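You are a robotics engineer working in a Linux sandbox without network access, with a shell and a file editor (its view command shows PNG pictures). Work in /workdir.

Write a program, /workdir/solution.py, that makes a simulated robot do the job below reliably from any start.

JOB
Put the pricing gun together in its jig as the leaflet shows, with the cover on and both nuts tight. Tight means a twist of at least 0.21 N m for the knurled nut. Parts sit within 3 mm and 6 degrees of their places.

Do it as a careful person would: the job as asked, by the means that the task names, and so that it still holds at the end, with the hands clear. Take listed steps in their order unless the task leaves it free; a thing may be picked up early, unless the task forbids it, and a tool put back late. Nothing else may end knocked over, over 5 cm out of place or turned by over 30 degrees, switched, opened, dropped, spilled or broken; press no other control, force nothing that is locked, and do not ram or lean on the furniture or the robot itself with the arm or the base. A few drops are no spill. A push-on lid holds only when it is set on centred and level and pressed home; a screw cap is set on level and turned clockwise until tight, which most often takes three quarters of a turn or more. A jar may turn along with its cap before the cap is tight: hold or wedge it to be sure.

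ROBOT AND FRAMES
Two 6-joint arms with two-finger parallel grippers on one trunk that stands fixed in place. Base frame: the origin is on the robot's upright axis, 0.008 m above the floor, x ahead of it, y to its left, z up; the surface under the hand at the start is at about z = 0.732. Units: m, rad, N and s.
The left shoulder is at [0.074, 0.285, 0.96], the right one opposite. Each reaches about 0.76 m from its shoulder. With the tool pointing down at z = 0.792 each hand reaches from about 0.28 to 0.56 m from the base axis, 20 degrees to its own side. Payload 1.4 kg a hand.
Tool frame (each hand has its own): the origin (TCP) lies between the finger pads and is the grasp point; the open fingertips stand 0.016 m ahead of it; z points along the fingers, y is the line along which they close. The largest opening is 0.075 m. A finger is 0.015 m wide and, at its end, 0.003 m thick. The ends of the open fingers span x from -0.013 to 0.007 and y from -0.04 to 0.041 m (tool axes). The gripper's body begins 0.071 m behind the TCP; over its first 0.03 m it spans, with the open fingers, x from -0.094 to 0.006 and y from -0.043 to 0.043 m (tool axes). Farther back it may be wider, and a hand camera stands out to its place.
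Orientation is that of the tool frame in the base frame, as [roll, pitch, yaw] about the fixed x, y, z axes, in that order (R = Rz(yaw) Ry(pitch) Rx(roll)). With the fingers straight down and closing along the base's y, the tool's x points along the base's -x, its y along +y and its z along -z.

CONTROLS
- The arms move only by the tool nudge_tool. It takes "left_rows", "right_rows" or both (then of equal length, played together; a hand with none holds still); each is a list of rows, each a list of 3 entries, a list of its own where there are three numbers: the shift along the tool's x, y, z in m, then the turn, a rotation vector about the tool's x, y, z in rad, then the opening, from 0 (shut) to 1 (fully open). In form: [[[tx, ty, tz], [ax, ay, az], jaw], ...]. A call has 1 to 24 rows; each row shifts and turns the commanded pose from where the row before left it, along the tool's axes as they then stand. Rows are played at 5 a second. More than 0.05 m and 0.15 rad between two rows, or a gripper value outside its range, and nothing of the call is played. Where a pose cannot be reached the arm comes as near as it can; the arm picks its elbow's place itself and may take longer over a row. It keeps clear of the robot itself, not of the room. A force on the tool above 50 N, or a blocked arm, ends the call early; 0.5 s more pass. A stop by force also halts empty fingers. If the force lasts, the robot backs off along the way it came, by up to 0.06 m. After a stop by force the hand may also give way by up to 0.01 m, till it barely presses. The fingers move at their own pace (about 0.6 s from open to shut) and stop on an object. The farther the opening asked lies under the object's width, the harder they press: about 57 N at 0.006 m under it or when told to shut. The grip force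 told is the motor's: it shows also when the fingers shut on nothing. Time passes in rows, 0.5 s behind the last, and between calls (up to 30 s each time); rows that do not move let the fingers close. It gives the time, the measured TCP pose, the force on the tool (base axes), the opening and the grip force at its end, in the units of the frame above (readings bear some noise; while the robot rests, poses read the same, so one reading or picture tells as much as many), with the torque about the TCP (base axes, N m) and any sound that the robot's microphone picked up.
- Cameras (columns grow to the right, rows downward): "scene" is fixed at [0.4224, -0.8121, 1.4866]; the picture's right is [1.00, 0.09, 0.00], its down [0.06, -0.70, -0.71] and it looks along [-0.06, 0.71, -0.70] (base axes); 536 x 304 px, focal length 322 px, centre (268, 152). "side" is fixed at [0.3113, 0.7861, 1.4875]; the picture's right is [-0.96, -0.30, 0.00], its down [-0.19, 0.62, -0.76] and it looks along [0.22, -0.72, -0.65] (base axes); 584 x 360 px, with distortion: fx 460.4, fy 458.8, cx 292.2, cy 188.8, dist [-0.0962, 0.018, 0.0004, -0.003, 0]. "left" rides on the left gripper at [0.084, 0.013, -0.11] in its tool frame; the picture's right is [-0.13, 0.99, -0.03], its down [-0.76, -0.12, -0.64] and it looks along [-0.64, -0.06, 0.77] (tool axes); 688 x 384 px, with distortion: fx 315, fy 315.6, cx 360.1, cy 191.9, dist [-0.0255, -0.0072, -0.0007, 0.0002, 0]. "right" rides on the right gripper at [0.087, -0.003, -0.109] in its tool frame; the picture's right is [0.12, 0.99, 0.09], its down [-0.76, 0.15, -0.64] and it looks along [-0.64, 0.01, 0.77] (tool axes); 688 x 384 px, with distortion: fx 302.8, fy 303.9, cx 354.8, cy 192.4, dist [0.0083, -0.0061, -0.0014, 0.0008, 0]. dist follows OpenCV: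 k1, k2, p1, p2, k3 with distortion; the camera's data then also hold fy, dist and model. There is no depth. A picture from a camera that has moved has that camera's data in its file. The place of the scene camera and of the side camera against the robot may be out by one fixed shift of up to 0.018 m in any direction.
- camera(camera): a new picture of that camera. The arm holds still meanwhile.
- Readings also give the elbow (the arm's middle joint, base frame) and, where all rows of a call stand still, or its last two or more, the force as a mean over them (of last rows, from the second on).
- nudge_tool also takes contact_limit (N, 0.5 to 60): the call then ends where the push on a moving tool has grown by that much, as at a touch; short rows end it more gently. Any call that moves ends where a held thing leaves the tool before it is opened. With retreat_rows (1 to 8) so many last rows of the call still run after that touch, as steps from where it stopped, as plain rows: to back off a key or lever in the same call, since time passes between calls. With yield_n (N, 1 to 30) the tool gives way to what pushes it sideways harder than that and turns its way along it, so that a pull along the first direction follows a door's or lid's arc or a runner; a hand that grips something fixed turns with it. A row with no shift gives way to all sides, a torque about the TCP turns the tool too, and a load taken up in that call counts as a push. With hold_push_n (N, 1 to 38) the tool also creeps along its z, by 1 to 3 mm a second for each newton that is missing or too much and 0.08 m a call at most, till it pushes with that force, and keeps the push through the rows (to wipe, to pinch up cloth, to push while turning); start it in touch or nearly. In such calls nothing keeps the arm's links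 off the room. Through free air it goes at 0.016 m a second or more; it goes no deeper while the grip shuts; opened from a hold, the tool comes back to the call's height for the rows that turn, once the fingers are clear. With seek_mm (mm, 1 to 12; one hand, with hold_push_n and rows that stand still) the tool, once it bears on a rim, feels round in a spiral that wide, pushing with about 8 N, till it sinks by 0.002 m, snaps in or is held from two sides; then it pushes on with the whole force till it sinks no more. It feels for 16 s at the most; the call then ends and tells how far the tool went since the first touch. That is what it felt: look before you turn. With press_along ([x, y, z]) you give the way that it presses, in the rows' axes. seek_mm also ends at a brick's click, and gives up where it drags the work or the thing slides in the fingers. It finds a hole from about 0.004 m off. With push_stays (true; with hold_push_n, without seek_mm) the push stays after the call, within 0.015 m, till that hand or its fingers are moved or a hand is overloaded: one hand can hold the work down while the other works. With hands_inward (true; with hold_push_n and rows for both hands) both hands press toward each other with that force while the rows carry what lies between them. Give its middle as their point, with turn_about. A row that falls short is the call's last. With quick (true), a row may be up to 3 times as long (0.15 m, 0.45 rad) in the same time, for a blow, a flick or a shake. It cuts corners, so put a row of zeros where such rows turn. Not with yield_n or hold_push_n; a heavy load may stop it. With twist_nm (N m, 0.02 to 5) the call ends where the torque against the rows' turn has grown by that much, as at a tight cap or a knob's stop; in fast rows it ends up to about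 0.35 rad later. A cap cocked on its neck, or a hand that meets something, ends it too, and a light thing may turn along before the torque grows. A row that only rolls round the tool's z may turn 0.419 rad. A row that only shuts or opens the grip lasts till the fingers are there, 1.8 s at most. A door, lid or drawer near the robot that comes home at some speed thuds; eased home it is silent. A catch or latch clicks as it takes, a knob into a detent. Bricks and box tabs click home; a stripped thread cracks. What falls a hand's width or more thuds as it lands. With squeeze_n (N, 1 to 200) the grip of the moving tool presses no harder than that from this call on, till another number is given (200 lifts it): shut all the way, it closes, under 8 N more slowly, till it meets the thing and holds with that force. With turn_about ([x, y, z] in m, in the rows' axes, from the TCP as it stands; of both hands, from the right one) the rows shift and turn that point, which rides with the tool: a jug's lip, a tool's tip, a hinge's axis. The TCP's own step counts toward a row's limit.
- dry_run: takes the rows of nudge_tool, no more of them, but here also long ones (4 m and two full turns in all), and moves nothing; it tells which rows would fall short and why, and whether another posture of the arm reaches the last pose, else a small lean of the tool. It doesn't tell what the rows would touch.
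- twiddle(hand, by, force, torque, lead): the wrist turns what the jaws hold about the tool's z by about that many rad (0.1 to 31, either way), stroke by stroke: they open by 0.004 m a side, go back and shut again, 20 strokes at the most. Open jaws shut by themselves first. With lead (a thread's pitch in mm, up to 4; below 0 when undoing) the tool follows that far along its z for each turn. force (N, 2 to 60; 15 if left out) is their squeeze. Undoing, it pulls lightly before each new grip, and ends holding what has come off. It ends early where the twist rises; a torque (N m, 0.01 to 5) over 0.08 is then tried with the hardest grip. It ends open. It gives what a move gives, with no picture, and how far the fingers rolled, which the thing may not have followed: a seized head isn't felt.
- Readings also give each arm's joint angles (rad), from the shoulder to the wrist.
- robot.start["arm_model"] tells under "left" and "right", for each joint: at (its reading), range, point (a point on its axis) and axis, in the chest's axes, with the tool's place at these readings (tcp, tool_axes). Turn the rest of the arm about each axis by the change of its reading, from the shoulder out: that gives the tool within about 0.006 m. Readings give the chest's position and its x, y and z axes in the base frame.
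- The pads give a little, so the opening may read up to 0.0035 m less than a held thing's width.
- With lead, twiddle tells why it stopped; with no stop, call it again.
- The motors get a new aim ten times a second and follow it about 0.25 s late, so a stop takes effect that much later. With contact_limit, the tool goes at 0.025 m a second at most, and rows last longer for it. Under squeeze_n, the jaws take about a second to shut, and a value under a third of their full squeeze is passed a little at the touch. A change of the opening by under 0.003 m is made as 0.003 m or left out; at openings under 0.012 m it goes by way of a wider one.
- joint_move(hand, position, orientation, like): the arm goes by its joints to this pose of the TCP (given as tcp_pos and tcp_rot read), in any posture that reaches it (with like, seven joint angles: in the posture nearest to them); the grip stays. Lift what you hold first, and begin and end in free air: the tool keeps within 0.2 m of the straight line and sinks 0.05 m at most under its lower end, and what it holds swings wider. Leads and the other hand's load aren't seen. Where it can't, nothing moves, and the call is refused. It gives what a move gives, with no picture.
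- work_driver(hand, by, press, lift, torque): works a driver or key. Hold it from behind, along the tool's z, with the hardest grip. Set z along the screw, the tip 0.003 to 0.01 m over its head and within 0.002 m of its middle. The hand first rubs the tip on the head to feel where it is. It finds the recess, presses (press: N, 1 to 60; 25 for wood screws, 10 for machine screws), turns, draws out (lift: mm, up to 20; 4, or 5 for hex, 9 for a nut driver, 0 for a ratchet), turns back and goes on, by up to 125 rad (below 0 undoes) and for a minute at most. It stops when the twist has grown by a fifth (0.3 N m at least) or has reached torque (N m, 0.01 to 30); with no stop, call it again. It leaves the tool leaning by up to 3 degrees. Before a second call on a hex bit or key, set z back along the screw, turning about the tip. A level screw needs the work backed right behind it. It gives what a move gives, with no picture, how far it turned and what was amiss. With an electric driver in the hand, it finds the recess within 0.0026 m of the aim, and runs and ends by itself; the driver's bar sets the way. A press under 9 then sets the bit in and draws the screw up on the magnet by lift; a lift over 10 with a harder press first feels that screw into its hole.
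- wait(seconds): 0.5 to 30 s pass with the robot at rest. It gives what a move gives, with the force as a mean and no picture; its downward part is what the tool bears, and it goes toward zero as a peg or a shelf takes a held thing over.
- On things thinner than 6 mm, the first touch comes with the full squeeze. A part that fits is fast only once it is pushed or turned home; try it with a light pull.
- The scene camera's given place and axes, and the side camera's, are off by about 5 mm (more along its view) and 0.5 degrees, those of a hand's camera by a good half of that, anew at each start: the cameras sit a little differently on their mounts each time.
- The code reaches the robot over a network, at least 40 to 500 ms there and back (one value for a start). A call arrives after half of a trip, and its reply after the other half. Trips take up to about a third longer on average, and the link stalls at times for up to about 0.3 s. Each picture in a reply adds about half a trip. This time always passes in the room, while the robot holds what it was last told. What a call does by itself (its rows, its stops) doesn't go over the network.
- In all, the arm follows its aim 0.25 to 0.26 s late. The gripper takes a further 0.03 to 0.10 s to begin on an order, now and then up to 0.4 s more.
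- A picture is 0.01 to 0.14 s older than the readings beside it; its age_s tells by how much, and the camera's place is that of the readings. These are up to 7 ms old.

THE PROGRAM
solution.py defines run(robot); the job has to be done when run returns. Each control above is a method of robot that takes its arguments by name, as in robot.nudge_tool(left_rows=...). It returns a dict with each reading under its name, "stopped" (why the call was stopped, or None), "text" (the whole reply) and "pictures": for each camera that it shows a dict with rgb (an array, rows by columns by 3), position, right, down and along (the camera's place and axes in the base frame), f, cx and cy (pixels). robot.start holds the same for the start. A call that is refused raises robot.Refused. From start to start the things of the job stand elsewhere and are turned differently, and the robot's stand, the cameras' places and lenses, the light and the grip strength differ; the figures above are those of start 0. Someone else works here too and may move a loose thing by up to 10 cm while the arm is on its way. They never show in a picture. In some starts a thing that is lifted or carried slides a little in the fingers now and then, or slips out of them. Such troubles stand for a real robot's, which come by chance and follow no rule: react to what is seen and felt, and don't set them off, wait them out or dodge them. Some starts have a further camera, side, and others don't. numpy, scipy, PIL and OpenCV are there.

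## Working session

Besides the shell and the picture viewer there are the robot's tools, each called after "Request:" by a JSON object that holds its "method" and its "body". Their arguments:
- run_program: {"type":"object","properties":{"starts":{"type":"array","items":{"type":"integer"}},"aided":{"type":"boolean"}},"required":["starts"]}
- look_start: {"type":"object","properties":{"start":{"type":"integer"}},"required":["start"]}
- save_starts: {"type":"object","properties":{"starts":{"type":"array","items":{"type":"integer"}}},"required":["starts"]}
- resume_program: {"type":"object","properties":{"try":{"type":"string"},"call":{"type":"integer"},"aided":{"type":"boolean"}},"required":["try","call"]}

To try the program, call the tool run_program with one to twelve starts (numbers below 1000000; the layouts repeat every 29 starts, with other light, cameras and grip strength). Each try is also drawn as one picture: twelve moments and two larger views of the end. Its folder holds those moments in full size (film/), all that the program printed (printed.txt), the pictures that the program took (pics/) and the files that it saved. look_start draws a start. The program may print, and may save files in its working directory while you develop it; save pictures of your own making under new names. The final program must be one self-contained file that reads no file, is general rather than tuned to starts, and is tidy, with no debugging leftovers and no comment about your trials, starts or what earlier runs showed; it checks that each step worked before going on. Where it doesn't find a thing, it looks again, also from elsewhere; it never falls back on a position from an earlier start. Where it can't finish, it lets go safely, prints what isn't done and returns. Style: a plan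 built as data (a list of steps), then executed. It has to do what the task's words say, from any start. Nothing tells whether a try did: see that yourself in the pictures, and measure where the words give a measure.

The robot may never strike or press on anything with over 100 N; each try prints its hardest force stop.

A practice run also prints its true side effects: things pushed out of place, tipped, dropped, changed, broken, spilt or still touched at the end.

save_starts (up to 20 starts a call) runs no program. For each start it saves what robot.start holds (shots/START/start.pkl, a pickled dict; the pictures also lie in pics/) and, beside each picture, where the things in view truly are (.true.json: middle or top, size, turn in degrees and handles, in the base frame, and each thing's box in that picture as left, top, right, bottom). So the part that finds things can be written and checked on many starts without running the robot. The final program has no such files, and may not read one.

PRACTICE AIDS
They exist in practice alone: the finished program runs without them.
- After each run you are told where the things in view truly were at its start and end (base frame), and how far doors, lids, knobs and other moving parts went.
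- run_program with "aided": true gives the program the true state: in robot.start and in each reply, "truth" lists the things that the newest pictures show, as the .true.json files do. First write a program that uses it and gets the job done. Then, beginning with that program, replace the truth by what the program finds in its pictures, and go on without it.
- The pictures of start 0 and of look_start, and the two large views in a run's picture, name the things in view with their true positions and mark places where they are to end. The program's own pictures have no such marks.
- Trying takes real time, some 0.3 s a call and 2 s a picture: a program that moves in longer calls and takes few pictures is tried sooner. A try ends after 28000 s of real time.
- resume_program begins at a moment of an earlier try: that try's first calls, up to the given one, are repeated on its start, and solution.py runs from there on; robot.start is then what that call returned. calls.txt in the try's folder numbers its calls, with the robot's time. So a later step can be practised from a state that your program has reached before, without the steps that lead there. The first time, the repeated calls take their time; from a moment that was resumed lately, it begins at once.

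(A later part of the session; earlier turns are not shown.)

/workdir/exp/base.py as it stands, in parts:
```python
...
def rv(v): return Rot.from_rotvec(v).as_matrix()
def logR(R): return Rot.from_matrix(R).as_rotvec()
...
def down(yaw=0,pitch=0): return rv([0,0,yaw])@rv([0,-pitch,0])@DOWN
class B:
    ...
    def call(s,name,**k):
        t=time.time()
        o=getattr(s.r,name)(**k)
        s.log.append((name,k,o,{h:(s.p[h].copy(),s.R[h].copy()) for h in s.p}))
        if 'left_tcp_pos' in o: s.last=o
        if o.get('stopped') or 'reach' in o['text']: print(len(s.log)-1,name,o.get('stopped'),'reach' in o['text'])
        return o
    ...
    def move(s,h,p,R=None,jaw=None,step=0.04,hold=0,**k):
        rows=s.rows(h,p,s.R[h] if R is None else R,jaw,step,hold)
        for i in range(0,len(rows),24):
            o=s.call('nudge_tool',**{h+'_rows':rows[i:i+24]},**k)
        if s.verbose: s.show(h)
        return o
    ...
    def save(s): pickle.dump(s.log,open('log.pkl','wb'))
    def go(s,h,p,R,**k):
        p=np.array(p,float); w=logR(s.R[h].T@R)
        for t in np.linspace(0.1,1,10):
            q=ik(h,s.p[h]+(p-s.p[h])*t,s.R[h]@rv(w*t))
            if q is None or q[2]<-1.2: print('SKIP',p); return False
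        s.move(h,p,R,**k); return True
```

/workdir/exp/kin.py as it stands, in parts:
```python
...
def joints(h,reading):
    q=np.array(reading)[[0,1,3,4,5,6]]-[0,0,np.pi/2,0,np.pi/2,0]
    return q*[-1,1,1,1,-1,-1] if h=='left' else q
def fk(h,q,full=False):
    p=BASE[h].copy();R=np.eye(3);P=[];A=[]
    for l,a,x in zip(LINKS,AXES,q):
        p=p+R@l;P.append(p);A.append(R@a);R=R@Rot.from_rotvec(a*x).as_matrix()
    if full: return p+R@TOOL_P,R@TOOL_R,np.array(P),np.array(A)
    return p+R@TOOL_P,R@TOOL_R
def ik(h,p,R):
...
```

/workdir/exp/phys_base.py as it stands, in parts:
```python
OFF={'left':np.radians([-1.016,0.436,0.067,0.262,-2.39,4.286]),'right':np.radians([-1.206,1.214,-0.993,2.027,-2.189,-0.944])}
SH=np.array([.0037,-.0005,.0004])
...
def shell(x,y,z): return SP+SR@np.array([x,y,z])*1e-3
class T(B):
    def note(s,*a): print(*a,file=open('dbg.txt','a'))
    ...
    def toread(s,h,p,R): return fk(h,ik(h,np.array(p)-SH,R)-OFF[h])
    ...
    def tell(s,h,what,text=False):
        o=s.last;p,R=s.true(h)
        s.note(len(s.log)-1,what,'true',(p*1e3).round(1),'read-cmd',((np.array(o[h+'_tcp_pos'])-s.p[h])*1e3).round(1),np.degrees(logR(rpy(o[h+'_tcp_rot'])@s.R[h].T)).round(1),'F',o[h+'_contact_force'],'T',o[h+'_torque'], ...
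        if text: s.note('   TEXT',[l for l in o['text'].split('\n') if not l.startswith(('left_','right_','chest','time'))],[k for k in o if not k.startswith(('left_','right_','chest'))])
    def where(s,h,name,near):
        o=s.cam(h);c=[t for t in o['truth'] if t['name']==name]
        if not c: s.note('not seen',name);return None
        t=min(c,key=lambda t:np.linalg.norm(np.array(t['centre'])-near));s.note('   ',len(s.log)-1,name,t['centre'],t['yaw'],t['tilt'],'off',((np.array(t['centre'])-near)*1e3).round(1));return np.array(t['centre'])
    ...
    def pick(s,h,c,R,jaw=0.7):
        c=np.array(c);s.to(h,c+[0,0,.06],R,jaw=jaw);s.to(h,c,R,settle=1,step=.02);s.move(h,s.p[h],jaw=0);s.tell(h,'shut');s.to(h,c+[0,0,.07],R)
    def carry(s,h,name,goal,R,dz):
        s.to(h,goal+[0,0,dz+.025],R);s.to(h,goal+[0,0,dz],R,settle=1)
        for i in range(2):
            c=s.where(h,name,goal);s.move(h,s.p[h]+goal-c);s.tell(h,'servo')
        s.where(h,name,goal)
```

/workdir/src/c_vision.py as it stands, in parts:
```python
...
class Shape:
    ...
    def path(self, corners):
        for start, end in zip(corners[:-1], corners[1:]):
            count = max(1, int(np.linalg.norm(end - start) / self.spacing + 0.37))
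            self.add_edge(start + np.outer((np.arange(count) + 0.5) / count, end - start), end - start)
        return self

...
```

```bash
cd /workdir && cat >> exp/phys_base.py <<'EOF'
    def play(s,h,poses,jaws=None,**k):
        rows=[]
        for i,(p,R) in enumerate(poses):
            if jaws is not None: s.j[h]=jaws[i]
            rows.append([(s.R[h].T@(p-s.p[h])).tolist(),logR(s.R[h].T@R).tolist(),s.j[h]]);s.p[h],s.R[h]=p,R
        for i in range(0,len(rows),24): o=s.call('nudge_tool',**{h+'_rows':rows[i:i+24]},**k)
        return o
    def peck(s,h,p,R,mode=0):
        q=ik(h,p,R);up=(ik(h,p+[0,0,.001],R)-q)
        sg=np.sign(up);sg[[0,4,5]]=[1,-1,1]
        d=sg*np.array([.016,.0,.05,.05,.016,.016])
        prof=[[(.3,15),(1,15),(1,15),(.5,10),(0,6),(0,3),(0,0)],[(.3,15),(1,15),(1,15),(.6,10),(.3,6),(.1,4),(0,3),(0,2),(0,1),(0,0),(0,0),(0,0)],[(.3,15),(1,15),(1,15),(.6,9),(.3,4.5),(.15,2.2),(0,0),(0,0),(0,0)]][mode]
        return s.play(h,[fk(h,q+a*d+b*up) for a,b in prof])
EOF
cat > exp/p2.py <<'EOF'
def run(robot):
    b=T(robot);rng=np.random.default_rng(0)
    try:
        h='right'
        b.go('left',[0.3,0.35,0.95],down(0,0.2))
        for P,R in (([0.45,-0.02,0.82],down(0.6,0.15)),([0.55,-0.05,0.82],down(0.9,0.4))):
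            b.move(h,P,R)
            for mode in range(3):
                for i in range(6):
                    b.peck(h,P+rng.normal(size=3)*0.001,R,mode);b.tell(h,'peck%d'%mode)
        b.pick(h,[0.427,-0.279,0.741+0.0157+0.003],down(0,0))
        goal=shell(96.88,26.02,38.5+6.7+2)
        b.carry(h,'knurled nut',goal,down(1.5,0),0.012)
        for i in range(5):
            b.move(h,b.p[h]-[0,0,.002],hold=3);b.tell(h,'down');b.note(b.last.get('right_mean force'))
        c=b.where(h,'knurled nut',goal)
        p0,R0=fk(h,ik(h,b.p[h],b.R[h])+OFF[h]);p0=p0+SH
        b.note('state',p0.tolist(),R0.tolist())
        at=lambda a,dz:b.toread(h,c+rv([0,0,-a])@(p0-c)+[0,0,dz],rv([0,0,-a])@R0)
        z0=c[2];dz=0.004
        for k in range(8):
            b.play(h,[at(a,dz) for a in np.linspace(0,2.8,21)[1:]]+[at(2.8,dz)]*3);b.tell(h,'turn')
            dz=0.004+b.where(h,'knurled nut',goal)[2]-z0
            b.move(h,b.p[h],jaw=0.5)
            b.play(h,[at(a,dz) for a in np.linspace(2.8,0,21)[1:]]);b.tell(h,'back');b.where(h,'knurled nut',goal)
            b.move(h,b.p[h],jaw=0);b.tell(h,'shut')
    finally: b.save()
EOF
cat exp/kin.py exp/base.py exp/phys_base.py exp/p2.py > solution.py
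```

```text
(no output)
```

Request:
{"method": "run_program", "body": {"starts": [0], "aided": true}}

```text
start 0: the program ran to its end; ended at 217 s after 106 calls; force stops 0; side effects: pg nut0 is still touched; picture: runs/009_start0/film.png
truly, at the start (base frame, m): price label roll middle [0.363, -0.187, 0.751], turned -55.0 degrees; guide roller middle [0.34, -0.393, 0.751], turned 67.0 degrees; feed wheel middle [0.381, -0.32, 0.751], turned -53.0 degrees; ink roller middle [0.553, -0.267, 0.751], turned -139.0 degrees; print head middle [0.6, 0.05, 0.748], turned 65.0 degrees; trigger lever middle [0.454, 0.132, 0.751], turned 66.0 degrees; pricing gun cover middle [0.287, 0.044, 0.75], turned -103.0 degrees; knurled nut middle [0.427, -0.279, 0.747], turned 95.0 degrees; knurled nut middle [0.571, -0.447, 0.739], turned 139.0 degrees; pricing gun parts board middle [0.422, -0.079, 0.741], turned -92.0 degrees; pricing gun shell middle [0.483, -0.083, 0.76], turned -92.0 degrees
truly, at the end (base frame, m): price label roll middle [0.362, -0.187, 0.751], turned -55.0 degrees; guide roller middle [0.34, -0.393, 0.751], turned 67.0 degrees; feed wheel middle [0.38, -0.32, 0.751], turned -53.0 degrees; ink roller middle [0.552, -0.267, 0.751], turned -139.0 degrees; print head middle [0.6, 0.05, 0.748], turned 65.0 degrees; trigger lever middle [0.453, 0.132, 0.751], turned 66.0 degrees; pricing gun cover middle [0.286, 0.044, 0.75], turned -103.0 degrees; knurled nut middle [0.504, -0.18, 0.78], turned -19.0 degrees; knurled nut middle [0.571, -0.447, 0.739], turned 139.0 degrees; pricing gun shell middle [0.483, -0.082, 0.76], turned -92.0 degrees; pricing gun parts board middle [0.421, -0.078, 0.741], turned -92.0 degrees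; pen pot middle [0.752, -0.237, 0.781], turned -53.0 degrees; yellow t-shirt middle [0.72, -0.433, 0.769], its own corners (two of the hem, then the upper outer ends) [[0.636, -0.42, 0.734], [0.728, -0.406, 0.734], [0.732, -0.535, 0.733], [0.665, -0.356, 0.733]], the middle of its top edge [0.805, -0.506, 0.739], 17% lying open
```

```bash
cd /workdir && cut -c1-190 runs/009_start0/dbg.txt | sed 's/ open 0.0751.*//'
```

```text
3 peck0 true [449.3 -26.1 817.4] read-cmd [-1.7  1.9  1.4] [ 0.5 -0.1  0.2] F [3.4, 2.4, -0.4] T [-0.01, 0.01, 0.0]
4 peck0 true [450.2 -26.7 818.3] read-cmd [-0.8  1.7  2.5] [ 0.3 -0.1 -0. ] F [1.1, 1.2, 1.0] T [0.0, 0.06, -0.02]
5 peck0 true [450.7 -25.6 815.9] read-cmd [-1.4  1.4  1.2] [0.2 0.1 0.2] F [-0.5, 0.2, 0.9] T [-0.02, 0.04, -0.01]
6 peck0 true [448.5 -26.3 819. ] read-cmd [-1.1  2.2  3.6] [ 0.3 -0.1  0.1] F [-2.2, -1.4, 0.7] T [0.02, 0.01, 0.01]
7 peck0 true [447.7 -25.  818.7] read-cmd [-0.9  3.1  4.5] [ 0.5 -0.   0.3] F [-1.2, 0.5, 0.0] T [-0.01, 0.02, 0.0]
8 peck0 true [448.1 -26.1 816.2] read-cmd [-2.1  2.3  1.1] [ 0.4 -0.   0.2] F [1.2, 2.4, 0.7] T [0.03, 0.08, -0.01]
9 peck1 true [451.2 -24.3 818.8] read-cmd [-0.1  2.7  3.6] [ 0.4 -0.1  0.2] F [1.2, 1.2, 0.7] T [0.04, 0.04, 0.01]
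10 peck1 true [450.3 -26.6 816.6] read-cmd [-1.9  2.   0.8] [0.2 0.3 0.1] F [0.1, 1.0, 0.5] T [-0.03, 0.02, -0.04]
11 peck1 true [450.9 -25.4 817.6] read-cmd [-0.8  2.4  2.9] [0.3 0.2 0.1] F [0.4, 0.3, 0.0] T [0.0, -0.01, -0.02]
12 peck1 true [449.6 -25.9 818.1] read-cmd [-0.4  2.5  2.5] [0.3 0.2 0.1] F [0.5, 1.3, 0.0] T [0.02, 0.04, 0.01]
13 peck1 true [449.3 -25.4 817.7] read-cmd [-0.6  2.7  2.5] [ 0.3  0.1 -0.1] F [0.5, 1.3, 0.5] T [0.0, 0.02, -0.03]
14 peck1 true [450.7 -24.9 817.9] read-cmd [-0.7  2.8  2.1] [ 0.3  0.1 -0.1] F [-0.3, 0.8, 0.3] T [0.0, 0.03, -0.02]
15 peck2 true [449.3 -26.  819.3] read-cmd [-0.9  2.   3.1] [ 0.2  0.3 -0. ] F [0.3, -0.3, 0.8] T [-0.01, 0.05, -0.01]
16 peck2 true [452.1 -26.3 821. ] read-cmd [-0.2  2.9  4.1] [ 0.4  0.1 -0. ] F [1.6, 1.4, 0.7] T [-0.03, 0.05, -0.05]
17 peck2 true [451.5 -24.2 817.8] read-cmd [-0.6  3.   2.1] [0.2 0.3 0.2] F [-4.7, -3.4, 0.4] T [0.02, -0.03, 0.0]
18 peck2 true [451.5 -22.2 822.3] read-cmd [0.9 4.3 5. ] [ 0.5 -0.1  0.1] F [-0.3, 0.7, 1.1] T [-0.02, 0.07, -0.02]
19 peck2 true [451.3 -23.4 818.1] read-cmd [-1.4  3.3  2.4] [ 0.3  0.1 -0.1] F [8.0, 5.7, -0.5] T [0.02, 0.09, -0.05]
20 peck2 true [449.1 -23.4 819.4] read-cmd [-0.6  4.5  3.3] [ 0.3  0.1 -0.1] F [0.7, 0.3, 0.5] T [0.0, 0.04, -0.02]
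22 peck0 true [548.7 -53.3 815.5] read-cmd [-0.4  4.8  1.8] [0.3 0.  0.2] F [11.0, 4.6, 0.7] T [0.01, 0.13, -0.03]
23 peck0 true [551.1 -57.2 814.7] read-cmd [0.  2.5 2.1] [0.2 0.1 0.1] F [5.8, 2.1, 1.3] T [-0.01, 0.05, -0.05]
24 peck0 true [550.7 -57.2 818.4] read-cmd [0.7 2.5 3.5] [ 0.1 -0.1 -0.1] F [8.7, 4.8, -0.4] T [0.04, 0.03, -0.03]
25 peck0 true [549.4 -54.6 813.3] read-cmd [-0.5  3.6  0.3] [0.2 0.2 0. ] F [9.1, 5.2, 0.1] T [0.01, 0.07, -0.03]
26 peck0 true [551.9 -53.9 814. ] read-cmd [0.  3.4 0.2] [ 0.1  0.3 -0. ] F [1.0, 0.5, 0.0] T [-0.01, 0.01, 0.0]
27 peck0 true [548.3 -54.8 816.8] read-cmd [0.  3.6 2.8] [ 0.4 -0.2  0.2] F [0.7, 1.0, 0.1] T [0.01, 0.03, 0.0]
28 peck1 true [551.3 -56.2 818.2] read-cmd [-0.1  2.9  3.2] [0.1 0.  0.1] F [1.0, 0.8, 0.6] T [-0.01, 0.05, -0.01]
29 peck1 true [548.1 -56.4 812.1] read-cmd [-0.9  2.8 -2.1] [-0.1  0.5  0.2] F [1.7, 0.9, 0.0] T [0.0, 0.05, -0.01]
30 peck1 true [550.3 -53.9 815.4] read-cmd [-0.1  2.7  2. ] [0.  0.2 0.1] F [-2.4, -1.3, -0.4] T [0.0, 0.01, 0.02]
31 peck1 true [549.2 -56.1 811.9] read-cmd [-0.5  2.8 -0.3] [ 0.2  0.4 -0.1] F [1.2, 1.1, -0.3] T [0.0, 0.02, -0.04]
32 peck1 true [547.6 -55.3 814.1] read-cmd [-1.5  2.6  0.2] [0.1 0.3 0.1] F [-2.4, -1.4, -0.4] T [0.01, 0.02, -0.01]
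33 peck1 true [551.1 -56.1 817.1] read-cmd [-0.6  3.2  2.1] [0.1 0.1 0.1] F [0.9, 1.0, 0.6] T [0.03, 0.01, 0.0]
34 peck2 true [548.9 -54.3 810. ] read-cmd [-1.1  2.7 -2.9] [-0.1  0.4  0.3] F [2.7, 2.0, -0.4] T [0.02, 0.07, 0.0]
35 peck2 true [548.9 -55.5 817.2] read-cmd [-0.8  2.8  2.9] [0.3 0.1 0.3] F [0.8, 0.6, 0.2] T [-0.02, 0.05, -0.01]
36 peck2 true [550.2 -57.3 813.5] read-cmd [-0.3  1.8  1.5] [0.2 0.2 0. ] F [1.0, 0.7, 0.6] T [0.01, 0.01, -0.01]
37 peck2 true [548.8 -55.5 816.6] read-cmd [-0.2  2.5  2.3] [0.1 0.  0.1] F [0.5, 0.2, 1.3] T [0.01, 0.03, 0.0]
38 peck2 true [549.9 -56.1 816.9] read-cmd [-0.3  3.5  2.7] [0.4 0.2 0.2] F [1.8, 0.7, 1.1] T [0.0, 0.06, -0.04]
39 peck2 true [547.7 -56.3 814.7] read-cmd [-1.4  2.9  0.8] [-0.1  0.3  0.2] F [1.1, 0.7, 0.1] T [-0.05, 0.05, -0.02]
40 to true [ 428.8 -277.2  818. ] read-cmd [ 1.8  1.9 -1.7] [0.3 0.1 0.2] F [3.7, 0.9, 0.2] T [0.05, -0.01, 0.01] open 0.0529 0.1 t 98.7 None
42 to true [ 427.5 -278.3  759.7] read-cmd [3.2 2.8 2.7] [ 0.4 -0.2  0.2] F [0.9, 0.3, -0.1] T [0.04, 0.03, 0.01] open 0.0529 0.1 t 100.7 None
43 shut true [ 427.3 -278.7  759.7] read-cmd [3.  2.4 2.7] [ 0.2 -0.2  0.2] F [0.2, -0.2, 0.6] T [-0.01, 0.04, 0.0] open 0.023 56.3 t 101.8 None
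44 to true [ 427.8 -277.6  826.9] read-cmd [ 0.9  1.5 -2.8] [-0.2  0.4  0.1] F [0.8, -0.3, -1.5] T [0.0, -0.02, 0.02] open 0.023 56.6 t 102.8 None
45 to true [ 506.7 -181.8  827.2] read-cmd [ 1.5 -1.   2. ] [ 0.2 -0.3 -0.6] F [3.9, 0.6, -0.3] T [-0.05, -0.02, -0.04] open 0.023 56.6 t 105.7 None
47 to true [ 504.1 -180.5  799. ] read-cmd [ 1.7 -0.5  3. ] [-0.1 -0.  -0.3] F [-5.5, -2.2, -0.2] T [0.05, 0.0, 0.0] open 0.023 56.7 t 107.3 None
    48 knurled nut [0.505, -0.182, 0.787] -178.0 1 off [-0.1 -1.2 -1.2]
49 servo true [ 504.1 -179.   799.6] read-cmd [ 1.5 -0.   2.4] [-0.  -0.2 -0.2] F [6.0, 2.1, 0.7] T [0.01, 0.04, 0.01] open 0.023 56.9 t 108.4 None
    50 knurled nut [0.505, -0.181, 0.787] -177.0 1 off [-0.1 -0.2 -1.2]
51 servo true [ 503.6 -179.1  799.4] read-cmd [ 1.  -0.4  1. ] [-0.1 -0.  -0.1] F [-1.6, -0.9, 0.5] T [0.02, -0.04, 0.01] open 0.023 56.4 t 109.5 None
    52 knurled nut [0.505, -0.181, 0.787] -177.0 0 off [-0.1 -0.2 -1.2]
53 down true [ 503.7 -179.1  798.3] read-cmd [ 1.1 -0.4  1.9] [-0.1 -0.  -0.1] F [-2.1, -1.7, 0.4] T [0.03, -0.02, 0.0] open 0.023 57.3 t 111.2 None
[-2.19, -1.38, 0.48]
54 down true [ 504.4 -179.3  797.8] read-cmd [ 1.8 -0.5  3.4] [-0.  -0.2 -0.2] F [0.5, -0.6, 0.1] T [0.0, 0.02, -0.03] open 0.023 56.7 t 112.6 None
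[-0.39, -0.45, 0.76]
55 down true [ 504.5 -178.5  796.4] read-cmd [1.9 0.3 4. ] [-0.  -0.2 -0.2] F [-1.2, -1.1, 0.4] T [0.02, 0.05, -0.01] open 0.023 57.3 t 114.0 None
[-0.26, -0.53, 1.01]
56 down true [ 504.3 -178.4  794.7] read-cmd [1.7 0.4 4.3] [-0.  -0.1 -0.2] F [2.2, 0.5, 1.3] T [0.07, 0.15, 0.01] open 0.023 57.4 t 115.5 None
[3.74, 0.72, 1.33]
57 down true [ 504.2 -178.3  794.6] read-cmd [1.6 0.5 6.2] [ 0.1 -0.2 -0.2] F [3.1, 1.6, 2.4] T [0.04, 0.18, 0.0] open 0.023 56.8 t 117.2 None
[3.63, 1.17, 2.35]
    58 knurled nut [0.505, -0.18, 0.782] -177.0 0 off [-0.1  0.8 -6.2]
state [0.5026098421314948, -0.1787939688395905, 0.7884095589574343] [[-0.06307217228936342, -0.9979908492859063, -0.006013802814897322], [-0.9980055557979353, 0.06308656975533232, -0.0022350
59 turn true [ 506.1 -182.3  793.8] read-cmd [-1.5 -2.   1.3] [-0.4  0.5  0.8] F [1.9, -1.6, 0.8] T [0.16, -0.07, 0.03] open 0.023 57.2 t 122.6 None
    60 knurled nut [0.506, -0.18, 0.782] 23.0 0 off [ 0.9  0.8 -6.2]
62 back true [ 502.  -180.2  789.8] read-cmd [-0.5 -1.4 -2.7] [-0.   0.7 -0.5] F [9.8, 4.1, -2.1] T [-0.1, 0.06, -0.09] open 0.0381 0.0 t 128.5 None
    63 knurled nut [0.506, -0.18, 0.782] 23.0 0 off [ 0.9  0.8 -6.2]
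64 shut true [ 503.7 -178.9  790.1] read-cmd [ 1.1 -0.  -2.3] [-0.3  0.  -0.2] F [0.7, 0.3, -0.2] T [-0.07, -0.04, 0.02] open 0.0232 56.3 t 129.8 None
65 turn true [ 506.2 -181.4  791. ] read-cmd [-1.4 -1.1 -1.5] [-0.4  0.6  0.1] F [1.5, 0.0, 0.0] T [0.17, -0.08, 0.0] open 0.0232 56.9 t 135.0 None
    66 knurled nut [0.507, -0.179, 0.784] -137.0 1 off [ 1.9  1.8 -4.2]
68 back true [ 500.9 -178.6  792.4] read-cmd [-1.7  0.2 -2.1] [-0.2  0.7 -0.3] F [5.1, 0.8, 0.2] T [0.03, -0.02, 0.0] open 0.0373 0.0 t 141.0 None
    69 knurled nut [0.506, -0.18, 0.782] -137.0 0 off [ 0.9  0.8 -6.2]
70 shut true [ 503.8 -179.4  791.8] read-cmd [ 1.2 -0.5 -2.6] [-0.4  0.   0. ] F [2.3, 1.3, 0.2] T [-0.04, 0.02, -0.02] open 0.0224 57.1 t 142.2 None
71 turn true [ 505.7 -181.1  792.7] read-cmd [-1.9 -0.8 -1.8] [-0.5  0.5  0.2] F [1.7, -1.2, -0.1] T [0.15, -0.1, 0.01] open 0.0224 56.9 t 147.5 None
    72 knurled nut [0.506, -0.179, 0.783] 62.0 1 off [ 0.9  1.8 -5.2]
74 back true [ 501.2 -177.3  790.5] read-cmd [-1.4  1.6 -3. ] [-0.2  0.4 -0.1] F [8.4, 3.0, -1.5] T [0.05, 0.09, -0.01] open 0.0375 0.0 t 153.5 None
    75 knurled nut [0.506, -0.18, 0.781] 62.0 0 off [ 0.9  0.8 -7.2]
76 shut true [ 503.8 -177.6  790.3] read-cmd [ 1.2  1.3 -3.1] [-0.1 -0.1 -0.2] F [2.5, -0.6, 0.0] T [-0.02, 0.0, -0.04] open 0.0232 56.7 t 154.8 None
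77 turn true [ 505.6 -181.9  791.1] read-cmd [-2.  -1.6 -2.4] [-0.6  0.5  0.1] F [1.8, -1.1, 0.3] T [0.16, -0.08, 0.01] open 0.023 57.2 t 160.0 None
    78 knurled nut [0.506, -0.179, 0.783] -98.0 1 off [ 0.9  1.8 -5.2]
80 back true [ 500.1 -178.   790.7] read-cmd [-2.5  0.9 -2.8] [-0.4  0.6 -0.3] F [9.4, 3.1, -1.5] T [0.06, 0.05, -0.04] open 0.037 0.1 t 166.0 None
    81 knurled nut [0.505, -0.18, 0.781] -98.0 0 off [-0.1  0.8 -7.2]
82 shut true [ 503.5 -178.3  790.4] read-cmd [ 0.9  0.6 -3. ] [-0.4 -0.1  0. ] F [1.3, 0.3, 0.2] T [-0.02, -0.03, 0.0] open 0.0232 57.2 t 167.2 None
83 turn true [ 505.2 -181.1  791.4] read-cmd [-2.4 -0.8 -2.1] [-0.6  0.5  0.4] F [1.7, -0.2, 0.4] T [0.06, 0.04, 0.05] open 0.0232 56.7 t 172.5 None
    84 knurled nut [0.506, -0.179, 0.783] 102.0 1 off [ 0.9  1.8 -5.2]
86 back true [ 500.4 -178.1  791.2] read-cmd [-2.2  0.7 -2.4] [-0.1  0.8 -0.4] F [7.7, 2.7, -1.2] T [-0.01, 0.04, -0.11] open 0.037 0.0 t 178.4 None
    87 knurled nut [0.506, -0.18, 0.781] 102.0 0 off [ 0.9  0.8 -7.2]
88 shut true [ 502.8 -178.9  791.1] read-cmd [ 0.2 -0.  -2.3] [-0.4  0.2 -0.1] F [1.6, 0.0, 0.6] T [-0.03, 0.06, -0.04] open 0.0224 56.2 t 179.7 None
89 turn true [ 505.1 -180.6  791.8] read-cmd [-2.5 -0.3 -1.7] [-0.4  0.5  0.4] F [3.3, -1.0, 0.0] T [0.19, -0.07, 0.05] open 0.0224 56.7 t 184.9 None
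    90 knurled nut [0.506, -0.179, 0.782] -58.0 1 off [ 0.9  1.8 -6.2]
92 back true [ 499.8 -177.7  789.4] read-cmd [-2.8  1.1 -3.1] [-0.2  0.5 -0.4] F [10.4, 4.1, -1.8] T [-0.03, 0.06, -0.04] open 0.0375 0.1 t 190.8 None
    93 knurled nut [0.505, -0.18, 0.78] -58.0 0 off [-0.1  0.8 -8.2]
94 shut true [ 503.  -177.9  789.6] read-cmd [ 0.4  1.  -2.8] [-0.3 -0.1  0.1] F [0.9, 0.0, -0.4] T [-0.07, -0.02, 0.01] open 0.0232 56.9 t 192.1 None
95 turn true [ 505.2 -181.2  790.7] read-cmd [-2.4 -0.9 -1.8] [-0.6  0.4  0. ] F [2.1, -0.9, -0.5] T [0.15, -0.1, 0.03] open 0.0232 57.3 t 197.4 None
    96 knurled nut [0.506, -0.179, 0.783] 142.0 1 off [ 0.9  1.8 -5.2]
98 back true [ 499.1 -178.5  790.7] read-cmd [-3.5  0.3 -2.9] [-0.1  0.7 -0.4] F [1.1, 0.6, -0.9] T [-0.05, 0.0, -0.04] open 0.037 0.1 t 203.3 None
    99 knurled nut [0.505, -0.18, 0.78] 142.0 0 off [-0.1  0.8 -8.2]
100 shut true [ 502.4 -177.8  790.1] read-cmd [-0.2  1.1 -3.3] [-0.4 -0.4  0.1] F [2.5, 0.7, 0.6] T [-0.01, -0.03, -0.03] open 0.023 56.8 t 204.6 None
101 turn true [ 504.1 -181.4  791.4] read-cmd [-3.5 -1.1 -2.1] [-0.8  0.6  0.1] F [2.0, -0.4, -1.1] T [0.0, 0.0, 0.04] open 0.023 57.2 t 209.8 None
    102 knurled nut [0.505, -0.179, 0.782] -19.0 1 off [-0.1  1.8 -6.2]
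104 back true [ 499.7 -177.5  789.8] read-cmd [-2.9  1.3 -2.7] [-0.1  0.4 -0.4] F [8.8, 3.9, -1.3] T [0.02, 0.08, -0.08] open 0.0381 0.2 t 215.6 None
    105 knurled nut [0.504, -0.18, 0.78] -19.0 0 off [-1.1  0.8 -8.2]
106 shut true [ 502.9 -177.4  789.2] read-cmd [ 0.3  1.5 -3.2] [-0.3 -0.4 -0.1] F [2.9, 1.1, 0.5] T [0.01, 0.0, -0.02] open 0.0224 56.5 t 216.9 None
```

```bash
cd /workdir && cat > exp/jl2.py <<'EOF'
import sys,pickle,glob
sys.path.insert(0,'exp')
from kin import *
np.set_printoptions(precision=2,suppress=True,linewidth=170,sign=' ',floatmode='fixed')
L=pickle.load(open(glob.glob('runs/%03d_*/log.pkl'%int(sys.argv[1]))[0],'rb'));h='right'
for k,e in enumerate(L):
    if not int(sys.argv[2])<=k<=int(sys.argv[3]) or e[0]!='nudge_tool': continue
    o=e[2];q=ik(h,np.array(o[h+'_tcp_pos']),Rot.from_euler('xyz',o[h+'_tcp_rot']).as_matrix());c=ik(h,*e[3][h])
    p,R,P,A=fk(h,q,True);J=np.vstack([np.cross(A,p-P).T,A.T])
    print(k,' '.join('%6.1f'%x for x in (q-c)*1e3),' |',' '.join('%5.2f'%x for x in J.T@np.r_[o[h+'_contact_force'],o[h+'_torque']]),o['chest position'])
EOF
python3 exp/jl2.py 9 3 106 | awk 'NR<38 || NR%4==0'
```

```text
3    3.1  -10.8   14.7  -10.0   -6.4    0.5  | -0.03 -0.38 -1.09 -1.00  0.01  0.00 [-0.0, -0.0, 0.96]
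4    2.6   -5.8    0.6    1.1   -2.9    3.9  |  0.14 -0.63 -0.65 -0.33 -0.09  0.04 [-0.0, -0.0, 0.96]
5    2.7   -3.1    1.0    2.0   -3.6    0.1  |  0.21 -0.33 -0.09  0.12 -0.08  0.03 [-0.0, -0.0, 0.96]
6    3.9   -6.6   -2.0    4.5   -3.2    2.2  |  0.09  0.03  0.57  0.64 -0.05 -0.00 [-0.0, -0.0, 0.96]
7    4.1   -5.1   -8.9    8.8   -6.4    0.5  |  0.53  0.11  0.22  0.19 -0.19  0.05 [-0.0, -0.0, 0.96]
8    4.5   -8.1   10.5   -6.6   -5.2    1.9  |  0.58 -0.61 -0.81 -0.53 -0.28  0.08 [-0.0, -0.0, 0.96]
9    2.7   -2.1  -10.8    7.7   -5.5    0.1  |  0.14 -0.54 -0.64 -0.40 -0.10  0.01 [-0.0, -0.0, 0.96]
10    3.5   -0.3   -2.8    5.0   -5.2    2.9  |  0.32 -0.29 -0.28 -0.12 -0.11  0.07 [-0.0, -0.0, 0.96]
11    2.7    1.3  -14.2   12.8   -6.3    2.1  | -0.02 -0.08 -0.15 -0.13  0.01  0.02 [-0.0, -0.0, 0.96]
12    2.6    3.6  -16.8   13.0   -5.3    2.0  |  0.37 -0.14 -0.31 -0.26 -0.17  0.03 [-0.0, -0.0, 0.96]
13    3.5    0.9  -11.6    8.6   -3.7    5.8  |  0.33 -0.37 -0.44 -0.27 -0.13  0.07 [-0.0, -0.0, 0.96]
14    3.8    0.8  -10.3    7.3   -3.6    6.1  |  0.38 -0.15 -0.11 -0.03 -0.15  0.06 [-0.0, -0.0, 0.96]
15    2.5    3.3  -18.6   18.2   -5.1    3.8  | -0.21 -0.33 -0.17  0.04  0.05 -0.01 [-0.0, -0.0, 0.96]
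16    2.3    1.9  -19.9   15.9   -7.0    3.7  |  0.05 -0.55 -0.71 -0.45 -0.03  0.06 [-0.0, -0.0, 0.96]
17    3.5    7.6  -22.8   17.1   -6.5    0.9  |  0.01  0.58  1.50  1.38  0.00 -0.01 [-0.0, -0.0, 0.96]
18    3.8    5.7  -31.0   19.2   -5.9    3.2  |  0.34 -0.46 -0.25  0.03 -0.15  0.06 [-0.0, -0.0, 0.96]
19    5.0   -0.7   -8.5    7.1   -4.3    8.3  | -0.10 -1.05 -2.59 -2.34 -0.04  0.07 [-0.0, -0.0, 0.96]
20    6.0    5.8  -24.5   16.5   -4.1    9.3  | -0.10 -0.30 -0.30 -0.15  0.01  0.02 [-0.0, -0.0, 0.96]
21   -1.5    3.9  -15.8    9.2    1.0    1.3  |  0.75  1.96  3.44  3.00 -0.19  0.37 [-0.0, -0.0, 0.96]
22    7.0    8.2  -22.3   12.1   -2.9    4.4  | -0.59 -1.90 -3.25 -2.77  0.12 -0.18 [-0.0, -0.0, 0.96]
23    2.9    5.2  -17.9   12.0   -3.3    2.3  | -0.48 -1.49 -1.96 -1.48  0.13 -0.08 [-0.0, -0.0, 0.96]
24    3.4    4.2  -21.2   13.3    0.9    5.0  |  0.14 -1.12 -2.48 -2.35 -0.08 -0.12 [-0.0, -0.0, 0.96]
25    5.2    9.6  -19.5   10.7   -1.8    6.0  |  0.20 -1.46 -2.75 -2.45 -0.09 -0.12 [-0.0, -0.0, 0.96]
26    4.2   17.1  -34.1   20.4   -2.5    6.5  | -0.01 -0.14 -0.28 -0.25  0.01 -0.02 [-0.0, -0.0, 0.96]
27    4.7   -0.2   -9.4    3.5   -3.5    3.0  |  0.31 -0.18 -0.29 -0.24 -0.12  0.01 [-0.0, -0.0, 0.96]
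28    4.4    5.4  -22.8   16.6   -0.5    3.7  |  0.13 -0.44 -0.46 -0.28 -0.06  0.01 [-0.0, -0.0, 0.96]
29    4.8   17.3  -26.2   17.0   -0.8    2.5  |  0.00 -0.23 -0.47 -0.42 -0.02 -0.01 [-0.0, -0.0, 0.96]
30    4.0   10.8  -29.3   21.1   -0.9    3.6  | -0.01  0.60  0.84  0.68 -0.00  0.03 [-0.0, -0.0, 0.96]
31    3.1   12.9  -24.2   15.4   -4.4    6.2  |  0.19 -0.04 -0.31 -0.34 -0.06  0.03 [-0.0, -0.0, 0.96]
32    4.1    4.8  -10.7    9.5   -3.3    4.5  | -0.08  0.61  0.87  0.70  0.01  0.06 [-0.0, -0.0, 0.96]
33    4.8    6.4  -20.8   15.0   -1.4    4.7  |  0.26 -0.49 -0.51 -0.33 -0.11  0.01 [-0.0, -0.0, 0.96]
34    4.7   15.6  -20.1   11.9   -2.0    0.7  |  0.29 -0.21 -0.71 -0.72 -0.13 -0.01 [-0.0, -0.0, 0.96]
35    3.2    1.2  -13.3   11.7   -6.5   -0.3  |  0.08 -0.19 -0.27 -0.19 -0.03  0.01 [-0.0, -0.0, 0.96]
36    1.7    5.8  -17.4   13.4   -4.0    2.6  |  0.08 -0.48 -0.50 -0.31 -0.04 -0.00 [-0.0, -0.0, 0.96]
37    3.8    3.8  -16.4   11.7   -0.7    3.1  | -0.03 -0.74 -0.51 -0.17 -0.02 -0.00 [-0.0, -0.0, 0.96]
38    3.9    6.1  -22.1   15.5   -6.1    3.1  | -0.15 -0.79 -0.78 -0.46  0.01  0.01 [-0.0, -0.0, 0.96]
39    5.6    7.2  -17.8   15.3   -0.6    2.0  |  0.04 -0.17 -0.31 -0.25  0.01  0.00 [-0.0, -0.0, 0.96]
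42    3.9    1.1  -16.0   11.0   -6.3    0.8  |  0.10 -0.12 -0.31 -0.20 -0.08  0.00 [-0.0, -0.0, 0.96]
46   -3.8   -1.3  -15.2   10.2    0.1    3.9  |  0.60 -1.33 -2.63 -1.96 -0.06 -0.27 [-0.0, -0.0, 0.96]
53   -1.1    1.7  -10.8    9.2    1.6    1.4  | -0.49  0.20  0.69  0.59  0.13  0.09 [-0.0, -0.0, 0.96]
57   -0.4   -4.5  -17.6   19.2   -0.2    3.1  |  0.32 -1.46 -1.50 -0.65 -0.05 -0.14 [-0.0, -0.0, 0.96]
64    0.6   11.6  -11.3    2.5    4.8    4.0  |  0.06 -0.05 -0.21 -0.20  0.07 -0.05 [-0.0, -0.0, 0.96]
70    0.3   11.8  -10.1    1.7    6.5   -0.4  |  0.27 -0.48 -0.85 -0.59 -0.02 -0.08 [-0.0, -0.0, 0.96]
76    2.6   11.0   -7.3   -4.9    3.5    5.9  | -0.63 -0.34 -0.66 -0.49  0.26 -0.07 [-0.0, -0.0, 0.96]
82    3.1   10.2   -5.2   -4.1    7.9    2.3  | -0.03 -0.32 -0.49 -0.33  0.07 -0.06 [-0.0, -0.0, 0.96]
88    1.7   10.4   -8.8    3.8    5.8    3.1  | -0.24 -0.44 -0.54 -0.28  0.13 -0.03 [-0.0, -0.0, 0.96]
94    3.7    7.1   -0.5   -6.6    6.0    1.0  | -0.11  0.05 -0.17 -0.20  0.11 -0.05 [-0.0, -0.0, 0.96]
100    5.6    3.1    9.6  -15.4    9.6    3.7  | -0.04 -0.71 -0.99 -0.63  0.09 -0.08 [-0.0, -0.0, 0.96]
106    5.0    4.8    5.5  -14.2    7.0    6.1  |  0.09 -0.73 -1.12 -0.74  0.02 -0.10 [-0.0, -0.0, 0.96]
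```

```bash
cd /workdir && cat > exp/jl3.py <<'EOF'
import sys,pickle,glob
sys.path.insert(0,'exp')
from kin import *
L=pickle.load(open(glob.glob('runs/%03d_*/log.pkl'%int(sys.argv[1]))[0],'rb'));h='right';q0=None
f=lambda v:' '.join('%5.1f'%x for x in v)
for k,e in enumerate(L):
    if not int(sys.argv[2])<=k<=int(sys.argv[3]) or e[0]!='nudge_tool': continue
    o=e[2];p=np.array(o[h+'_tcp_pos']);q=joints(h,o[h+'_joint angles']);c=ik(h,*e[3][h])
    if q0 is not None: print('%2d'%k,'dcmd',f((e[3][h][0]-pc)*1e3),'dp',f((p-p0)*1e3),'| dqc',f((c-c0)[:5]*1e3),'dq',' '.join('%2.0f'%x for x in (q-q0)*1e3),'| lag',f((q-c)[:5]*1e3))
    q0,c0,p0,pc=q,c,p,e[3][h][0]
EOF
python3 exp/jl3.py 7 2 70
```

```text
 3 dcmd   0.0   0.0   0.0 dp  -0.2   1.6   0.8 | dqc  -0.0   0.1  -0.1   0.1  -0.0 dq  4 -2  0  0  2  0 | lag  -1.5  -5.8   4.0  -0.9  -0.2
 4 dcmd   0.0   0.0   0.0 dp   0.0   0.0   0.0 | dqc  -0.0   0.1  -0.1   0.1  -0.0 dq  0  0  0  0  0  0 | lag  -1.5  -5.9   4.2  -1.0  -0.2
 5 dcmd   0.0   0.0   0.0 dp   0.0   0.0   0.0 | dqc  -0.0   0.1  -0.1   0.1  -0.0 dq  0  0  0  0  0  0 | lag  -1.5  -6.0   4.3  -1.1  -0.2
 6 dcmd   0.0   0.0   0.0 dp   0.0   0.0   0.0 | dqc  -0.0   0.1  -0.1   0.1  -0.0 dq  0  0  0  0  0  0 | lag  -1.4  -6.0   4.4  -1.1  -0.2
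 7 dcmd   0.0   0.0   0.0 dp   0.0   0.0   0.0 | dqc  -0.0   0.1  -0.1   0.1  -0.0 dq  0  0  0  0  0  0 | lag  -1.4  -6.1   4.6  -1.2  -0.2
 8 dcmd   0.0   0.0   0.0 dp   0.0   0.0   0.0 | dqc  -0.0   0.1  -0.1   0.1  -0.0 dq  0  0  0  0  0  0 | lag  -1.4  -6.2   4.7  -1.2  -0.2
 9 dcmd   0.0   0.0  -0.2 dp   0.0   0.0   0.0 | dqc   0.0   0.2   0.4  -0.6   0.0 dq  0  0  0  0  0  0 | lag  -1.4  -6.4   4.3  -0.6  -0.2
10 dcmd   0.0   0.0  -0.2 dp   0.0   0.0   0.0 | dqc   0.0   0.2   0.4  -0.6   0.0 dq  0  0  0  0  0  0 | lag  -1.4  -6.7   3.9   0.1  -0.2
11 dcmd   0.0   0.0  -0.2 dp   0.0   0.0   0.0 | dqc   0.0   0.2   0.4  -0.6   0.0 dq  0  0  0  0  0  0 | lag  -1.4  -6.9   3.5   0.7  -0.2
12 dcmd   0.0   0.0  -0.2 dp   0.0   0.0   0.0 | dqc   0.0   0.2   0.4  -0.6   0.0 dq  0  0  0  0  0  0 | lag  -1.4  -7.1   3.1   1.4  -0.2
13 dcmd   0.0   0.0  -0.2 dp   0.0   0.0  -0.1 | dqc   0.0   0.2   0.4  -0.6   0.0 dq  0  0  0  0  0  0 | lag  -1.4  -7.4   2.7   2.0  -0.2
14 dcmd   0.0   0.0  -0.2 dp   0.0   0.0   0.1 | dqc   0.0   0.2   0.4  -0.6   0.0 dq  0  0  0  0  0  0 | lag  -1.4  -7.6   2.3   2.7  -0.2
15 dcmd   0.0   0.0  -0.5 dp   0.2  -0.5   0.0 | dqc   0.0   0.6   1.0  -1.6   0.0 dq -2  0  0  0  0 -1 | lag  -3.4  -8.2   1.3   4.3  -0.2
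16 dcmd   0.0   0.0  -0.5 dp   0.0   0.0   0.0 | dqc   0.0   0.6   1.0  -1.6   0.0 dq  0  0  0  0  0  0 | lag  -3.4  -8.9   0.3   5.9  -0.2
17 dcmd   0.0   0.0  -0.5 dp  -0.3   0.7  -1.6 | dqc   0.0   0.6   1.0  -1.6   0.0 dq  2  3  0 -2  0  0 | lag  -1.4  -6.5  -0.7   5.5  -0.2
18 dcmd   0.0   0.0  -0.5 dp   0.2  -0.1   0.1 | dqc   0.0   0.6   1.0  -1.6   0.0 dq  0  0  0  0  0  0 | lag  -1.4  -7.1  -1.7   7.1  -0.2
19 dcmd   0.0   0.0  -0.5 dp   0.1   0.1  -1.2 | dqc   0.0   0.6   1.0  -1.6   0.0 dq  0  2  0 -1  0  0 | lag  -1.4  -5.7  -2.7   7.7  -0.2
20 dcmd   0.0   0.0  -0.5 dp   0.4   0.3  -0.7 | dqc   0.0   0.6   1.0  -1.6   0.0 dq  0  2  0 -4  0  0 | lag  -1.4  -4.3  -3.7   5.3  -0.2
21 dcmd   0.0   0.0  -0.5 dp   0.1   0.0   0.1 | dqc   0.0   0.6   1.0  -1.6   0.0 dq  0  0  0  0  0  0 | lag  -1.4  -5.0  -4.6   6.9  -0.2
22 dcmd   0.0   0.0  -0.5 dp   0.0   0.0  -0.9 | dqc   0.0   0.6   1.0  -1.6   0.0 dq  0  0  3 -3  0  0 | lag  -1.4  -5.6  -2.6   5.5  -0.2
23 dcmd   0.0   0.0  -1.0 dp   0.0  -0.2  -0.5 | dqc   0.0   1.3   1.9  -3.2   0.0 dq  0  2  0 -2  0  0 | lag  -1.4  -4.9  -4.5   6.7  -0.2
24 dcmd   0.0   0.0  -1.0 dp   0.4   0.1  -1.1 | dqc   0.0   1.3   1.9  -3.2   0.0 dq  0  1  0 -4  0  0 | lag  -1.4  -5.2  -6.4   5.9  -0.2
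25 dcmd   0.0   0.0  -1.0 dp   0.0   0.2  -1.6 | dqc   0.0   1.3   1.9  -3.2   0.0 dq  0  4  2 -1  0  0 | lag  -1.4  -2.5  -6.3   8.1  -0.2
26 dcmd   0.0   0.0  -1.0 dp  -0.1  -0.1  -0.5 | dqc   0.0   1.3   1.9  -3.2   0.0 dq  0  2  0  0  0  0 | lag  -1.4  -1.8  -8.2  11.2  -0.2
27 dcmd   0.0   0.0  -1.0 dp   0.0  -0.1  -1.4 | dqc   0.0   1.3   1.8  -3.2   0.0 dq -2  3  0 -4  0 -2 | lag  -3.4  -0.1 -10.0  10.4  -0.2
28 dcmd   0.0   0.0  -1.0 dp   0.1   0.2  -1.3 | dqc   0.0   1.3   1.8  -3.2   0.0 dq  2  2  0  0  0  0 | lag  -1.4   0.6 -11.9  13.6  -0.2
29 dcmd   0.0   0.0  -1.0 dp   0.5   0.1  -0.2 | dqc   0.0   1.3   1.8  -3.2   0.0 dq  0  2  0 -3  0  0 | lag  -1.4   1.2 -13.7  13.7  -0.2
30 dcmd   0.0   0.0  -1.0 dp   0.5  -0.2  -1.2 | dqc   0.0   1.4   1.8  -3.1   0.0 dq -2  1 -2 -4  0  0 | lag  -3.4   0.9 -17.5  12.9  -0.2
31 dcmd   0.0   0.0  -1.0 dp   0.0   0.0   0.0 | dqc   0.0   1.4   1.8  -3.1   0.0 dq  0  0  0  0  0  0 | lag  -3.4  -0.5 -19.3  16.0  -0.2
32 dcmd   0.0   0.0  -1.0 dp   1.1   0.6   0.0 | dqc   0.0   1.4   1.8  -3.1   0.0 dq  2  0  2 -5  0  0 | lag  -1.4  -1.9 -19.0  14.2  -0.2
33 dcmd   0.0   0.0  -1.0 dp   0.0   0.0   0.0 | dqc   0.0   1.4   1.7  -3.1   0.0 dq  0  0  0  0  0  0 | lag  -1.4  -3.2 -20.8  17.3  -0.2
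34 dcmd   0.0   0.0  -1.0 dp   0.3  -0.2  -2.9 | dqc   0.0   1.4   1.7  -3.1   0.0 dq -2  7  0 -5  0  0 | lag  -3.4   2.4 -22.5  15.4  -0.2
35 dcmd   0.0   0.0  -1.0 dp  -1.2   0.7  -1.7 | dqc   0.0   1.4   1.7  -3.1   0.0 dq  2  0  7 -5  0  0 | lag  -1.4   1.0 -17.2  13.5  -0.2
36 dcmd   0.0   0.0  -1.0 dp   0.8  -0.5   0.2 | dqc   0.0   1.4   1.7  -3.1   0.0 dq -2  0  0 -2  0  0 | lag  -3.4  -0.5 -18.9  14.6  -0.2
37 dcmd   0.0   0.0  -1.0 dp  -0.7   0.6  -1.1 | dqc   0.0   1.4   1.7  -3.1   0.0 dq  2  0  4 -5  0  2 | lag  -1.4  -1.9 -16.5  12.7  -0.2
38 dcmd   0.0   0.0  -1.0 dp   0.5  -0.8   0.0 | dqc   0.0   1.4   1.7  -3.1   0.0 dq -2  0  0  0  0 -2 | lag  -3.4  -3.3 -18.2  15.8  -0.2
39 dcmd   0.0   0.0  -1.0 dp   0.3  -0.7  -1.3 | dqc   0.0   1.5   1.6  -3.1   0.0 dq -2  4  0 -4  0  0 | lag  -5.4  -0.8 -19.8  14.9  -0.2
40 dcmd   0.0   0.0  -1.0 dp  -0.4   1.7  -1.0 | dqc   0.0   1.5   1.6  -3.1   0.0 dq  4  2  1 -3  0  2 | lag  -1.4  -0.3 -20.4  15.0  -0.2
41 dcmd   0.0   0.0  -1.0 dp   0.5  -0.6  -1.4 | dqc   0.0   1.5   1.6  -3.1   0.0 dq -2  3  0 -2  0 -2 | lag  -3.4   1.3 -22.0  16.1  -0.2
42 dcmd   0.0   0.0  -1.0 dp   0.2  -0.1  -0.9 | dqc   0.0   1.5   1.6  -3.1   0.0 dq  0  2  0 -4  0  0 | lag  -3.4   1.8 -23.6  15.1  -0.2
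43 dcmd   0.0   0.0  -1.0 dp  -0.8   0.5  -1.7 | dqc   0.0   1.5   1.6  -3.1   0.0 dq  2  2  6 -3  0  2 | lag  -1.4   2.3 -19.2  15.2  -0.2
44 dcmd   0.0   0.0  -1.0 dp  -0.1  -0.3  -0.3 | dqc   0.0   1.5   1.5  -3.1   0.0 dq  0  0  0  0  0 -2 | lag  -1.4   0.8 -20.7  18.2  -0.2
45 dcmd   0.0   0.0  -1.0 dp   0.4  -0.1  -0.2 | dqc   0.0   1.5   1.5  -3.0   0.0 dq  0  0  1 -4  0  0 | lag  -1.4  -0.7 -21.3  17.3  -0.2
46 dcmd   0.0   0.0  -1.0 dp   0.1   0.8  -0.5 | dqc   0.0   1.5   1.5  -3.0   0.0 dq  0  1  0 -1  0  2 | lag  -1.4  -1.3 -22.8  19.3  -0.2
47 dcmd  -0.4   0.9   0.0 dp  -0.2  -0.2  -0.4 | dqc   2.1   0.0  -0.1   0.1   0.7 dq  0  0  0  0  0  0 | lag  -3.5  -1.3 -22.7  19.3  -0.9
48 dcmd  -0.4   0.9   0.0 dp  -0.5   0.0  -1.5 | dqc   2.1   0.1  -0.1   0.1   0.7 dq  2  2  4 -4  0  0 | lag  -3.6   0.6 -18.6  15.2  -1.6
49 dcmd  -0.4   0.9   0.0 dp  -0.3   0.5   0.0 | dqc   2.1   0.1  -0.1   0.1   0.7 dq  0  0  0  0  0  0 | lag  -5.7   0.6 -18.5  15.1  -2.4
50 dcmd  -0.4   0.9   0.0 dp  -0.6   1.1   0.1 | dqc   2.1   0.1  -0.1   0.1   0.7 dq  3  0  0  0  0  1 | lag  -4.8   0.5 -18.4  15.1  -3.1
51 dcmd  -0.4   0.9   0.0 dp  -1.0   2.1  -0.2 | dqc   2.1   0.1  -0.1   0.1   0.7 dq  4  0  0  0  0  4 | lag  -2.9   0.4 -18.2  15.0  -3.8
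52 dcmd  -0.4   0.9   0.0 dp  -0.2   0.4  -0.3 | dqc   2.1   0.1  -0.2   0.1   0.7 dq  1  0  2 -2  0  2 | lag  -4.0   0.3 -16.1  12.9  -4.5
53 dcmd  -0.4   0.9   0.0 dp  -0.5   1.3   0.2 | dqc   2.1   0.1  -0.2   0.1   0.7 dq  2  0  0  0  0  1 | lag  -4.2   0.3 -15.9  12.8  -5.2
54 dcmd  -0.4   0.9   0.0 dp  -0.5   1.1  -0.1 | dqc   2.1   0.1  -0.2   0.1   0.7 dq  4  0  0  0  0  2 | lag  -2.3   0.2 -15.7  12.7  -6.0
55 dcmd   0.4  -0.9   0.0 dp  -0.3  -0.5  -1.2 | dqc  -2.1  -0.1   0.2  -0.1  -0.7 dq -2  2  0  0  0  0 | lag  -2.2   2.3 -15.9  12.8  -5.2
56 dcmd   0.4  -0.9   0.0 dp   0.4  -0.6   0.2 | dqc  -2.1  -0.1   0.2  -0.1  -0.7 dq -2  2 -2  0  0  0 | lag  -2.0   4.3 -18.1  12.9  -4.5
57 dcmd   0.4  -0.9   0.0 dp   0.1  -0.2  -0.1 | dqc  -2.1  -0.1   0.2  -0.1  -0.7 dq  0  0  0  0  0  0 | lag   0.1   4.4 -18.2  13.0  -3.8
58 dcmd   0.4  -0.9   0.0 dp   0.8  -0.7  -0.1 | dqc  -2.1  -0.1   0.1  -0.1  -0.7 dq -2  0  0  0  0 -2 | lag   0.2   4.5 -18.4  13.1  -3.1
59 dcmd   0.4  -0.9   0.0 dp   0.0  -0.2   0.0 | dqc  -2.1  -0.1   0.1  -0.1  -0.7 dq  0  0  0  0  0 -1 | lag   2.3   4.6 -18.5  13.1  -2.4
60 dcmd   0.4  -0.9   0.0 dp   0.4  -1.0   0.0 | dqc  -2.1  -0.1   0.1  -0.1  -0.7 dq -1  0  0  0  0 -2 | lag   3.4   4.6 -18.6  13.2  -1.6
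61 dcmd   0.4  -0.9   0.0 dp  -0.1  -1.1  -0.7 | dqc  -2.1  -0.1   0.1  -0.1  -0.7 dq -2  0  3 -1  0 -2 | lag   3.5   4.7 -15.7  12.3  -0.9
62 dcmd   0.4  -0.9   0.0 dp   0.0  -0.2  -0.1 | dqc  -2.1  -0.0   0.1  -0.1  -0.7 dq -2  0  0  0  0  0 | lag   3.6   4.7 -15.8  12.3  -0.2
```

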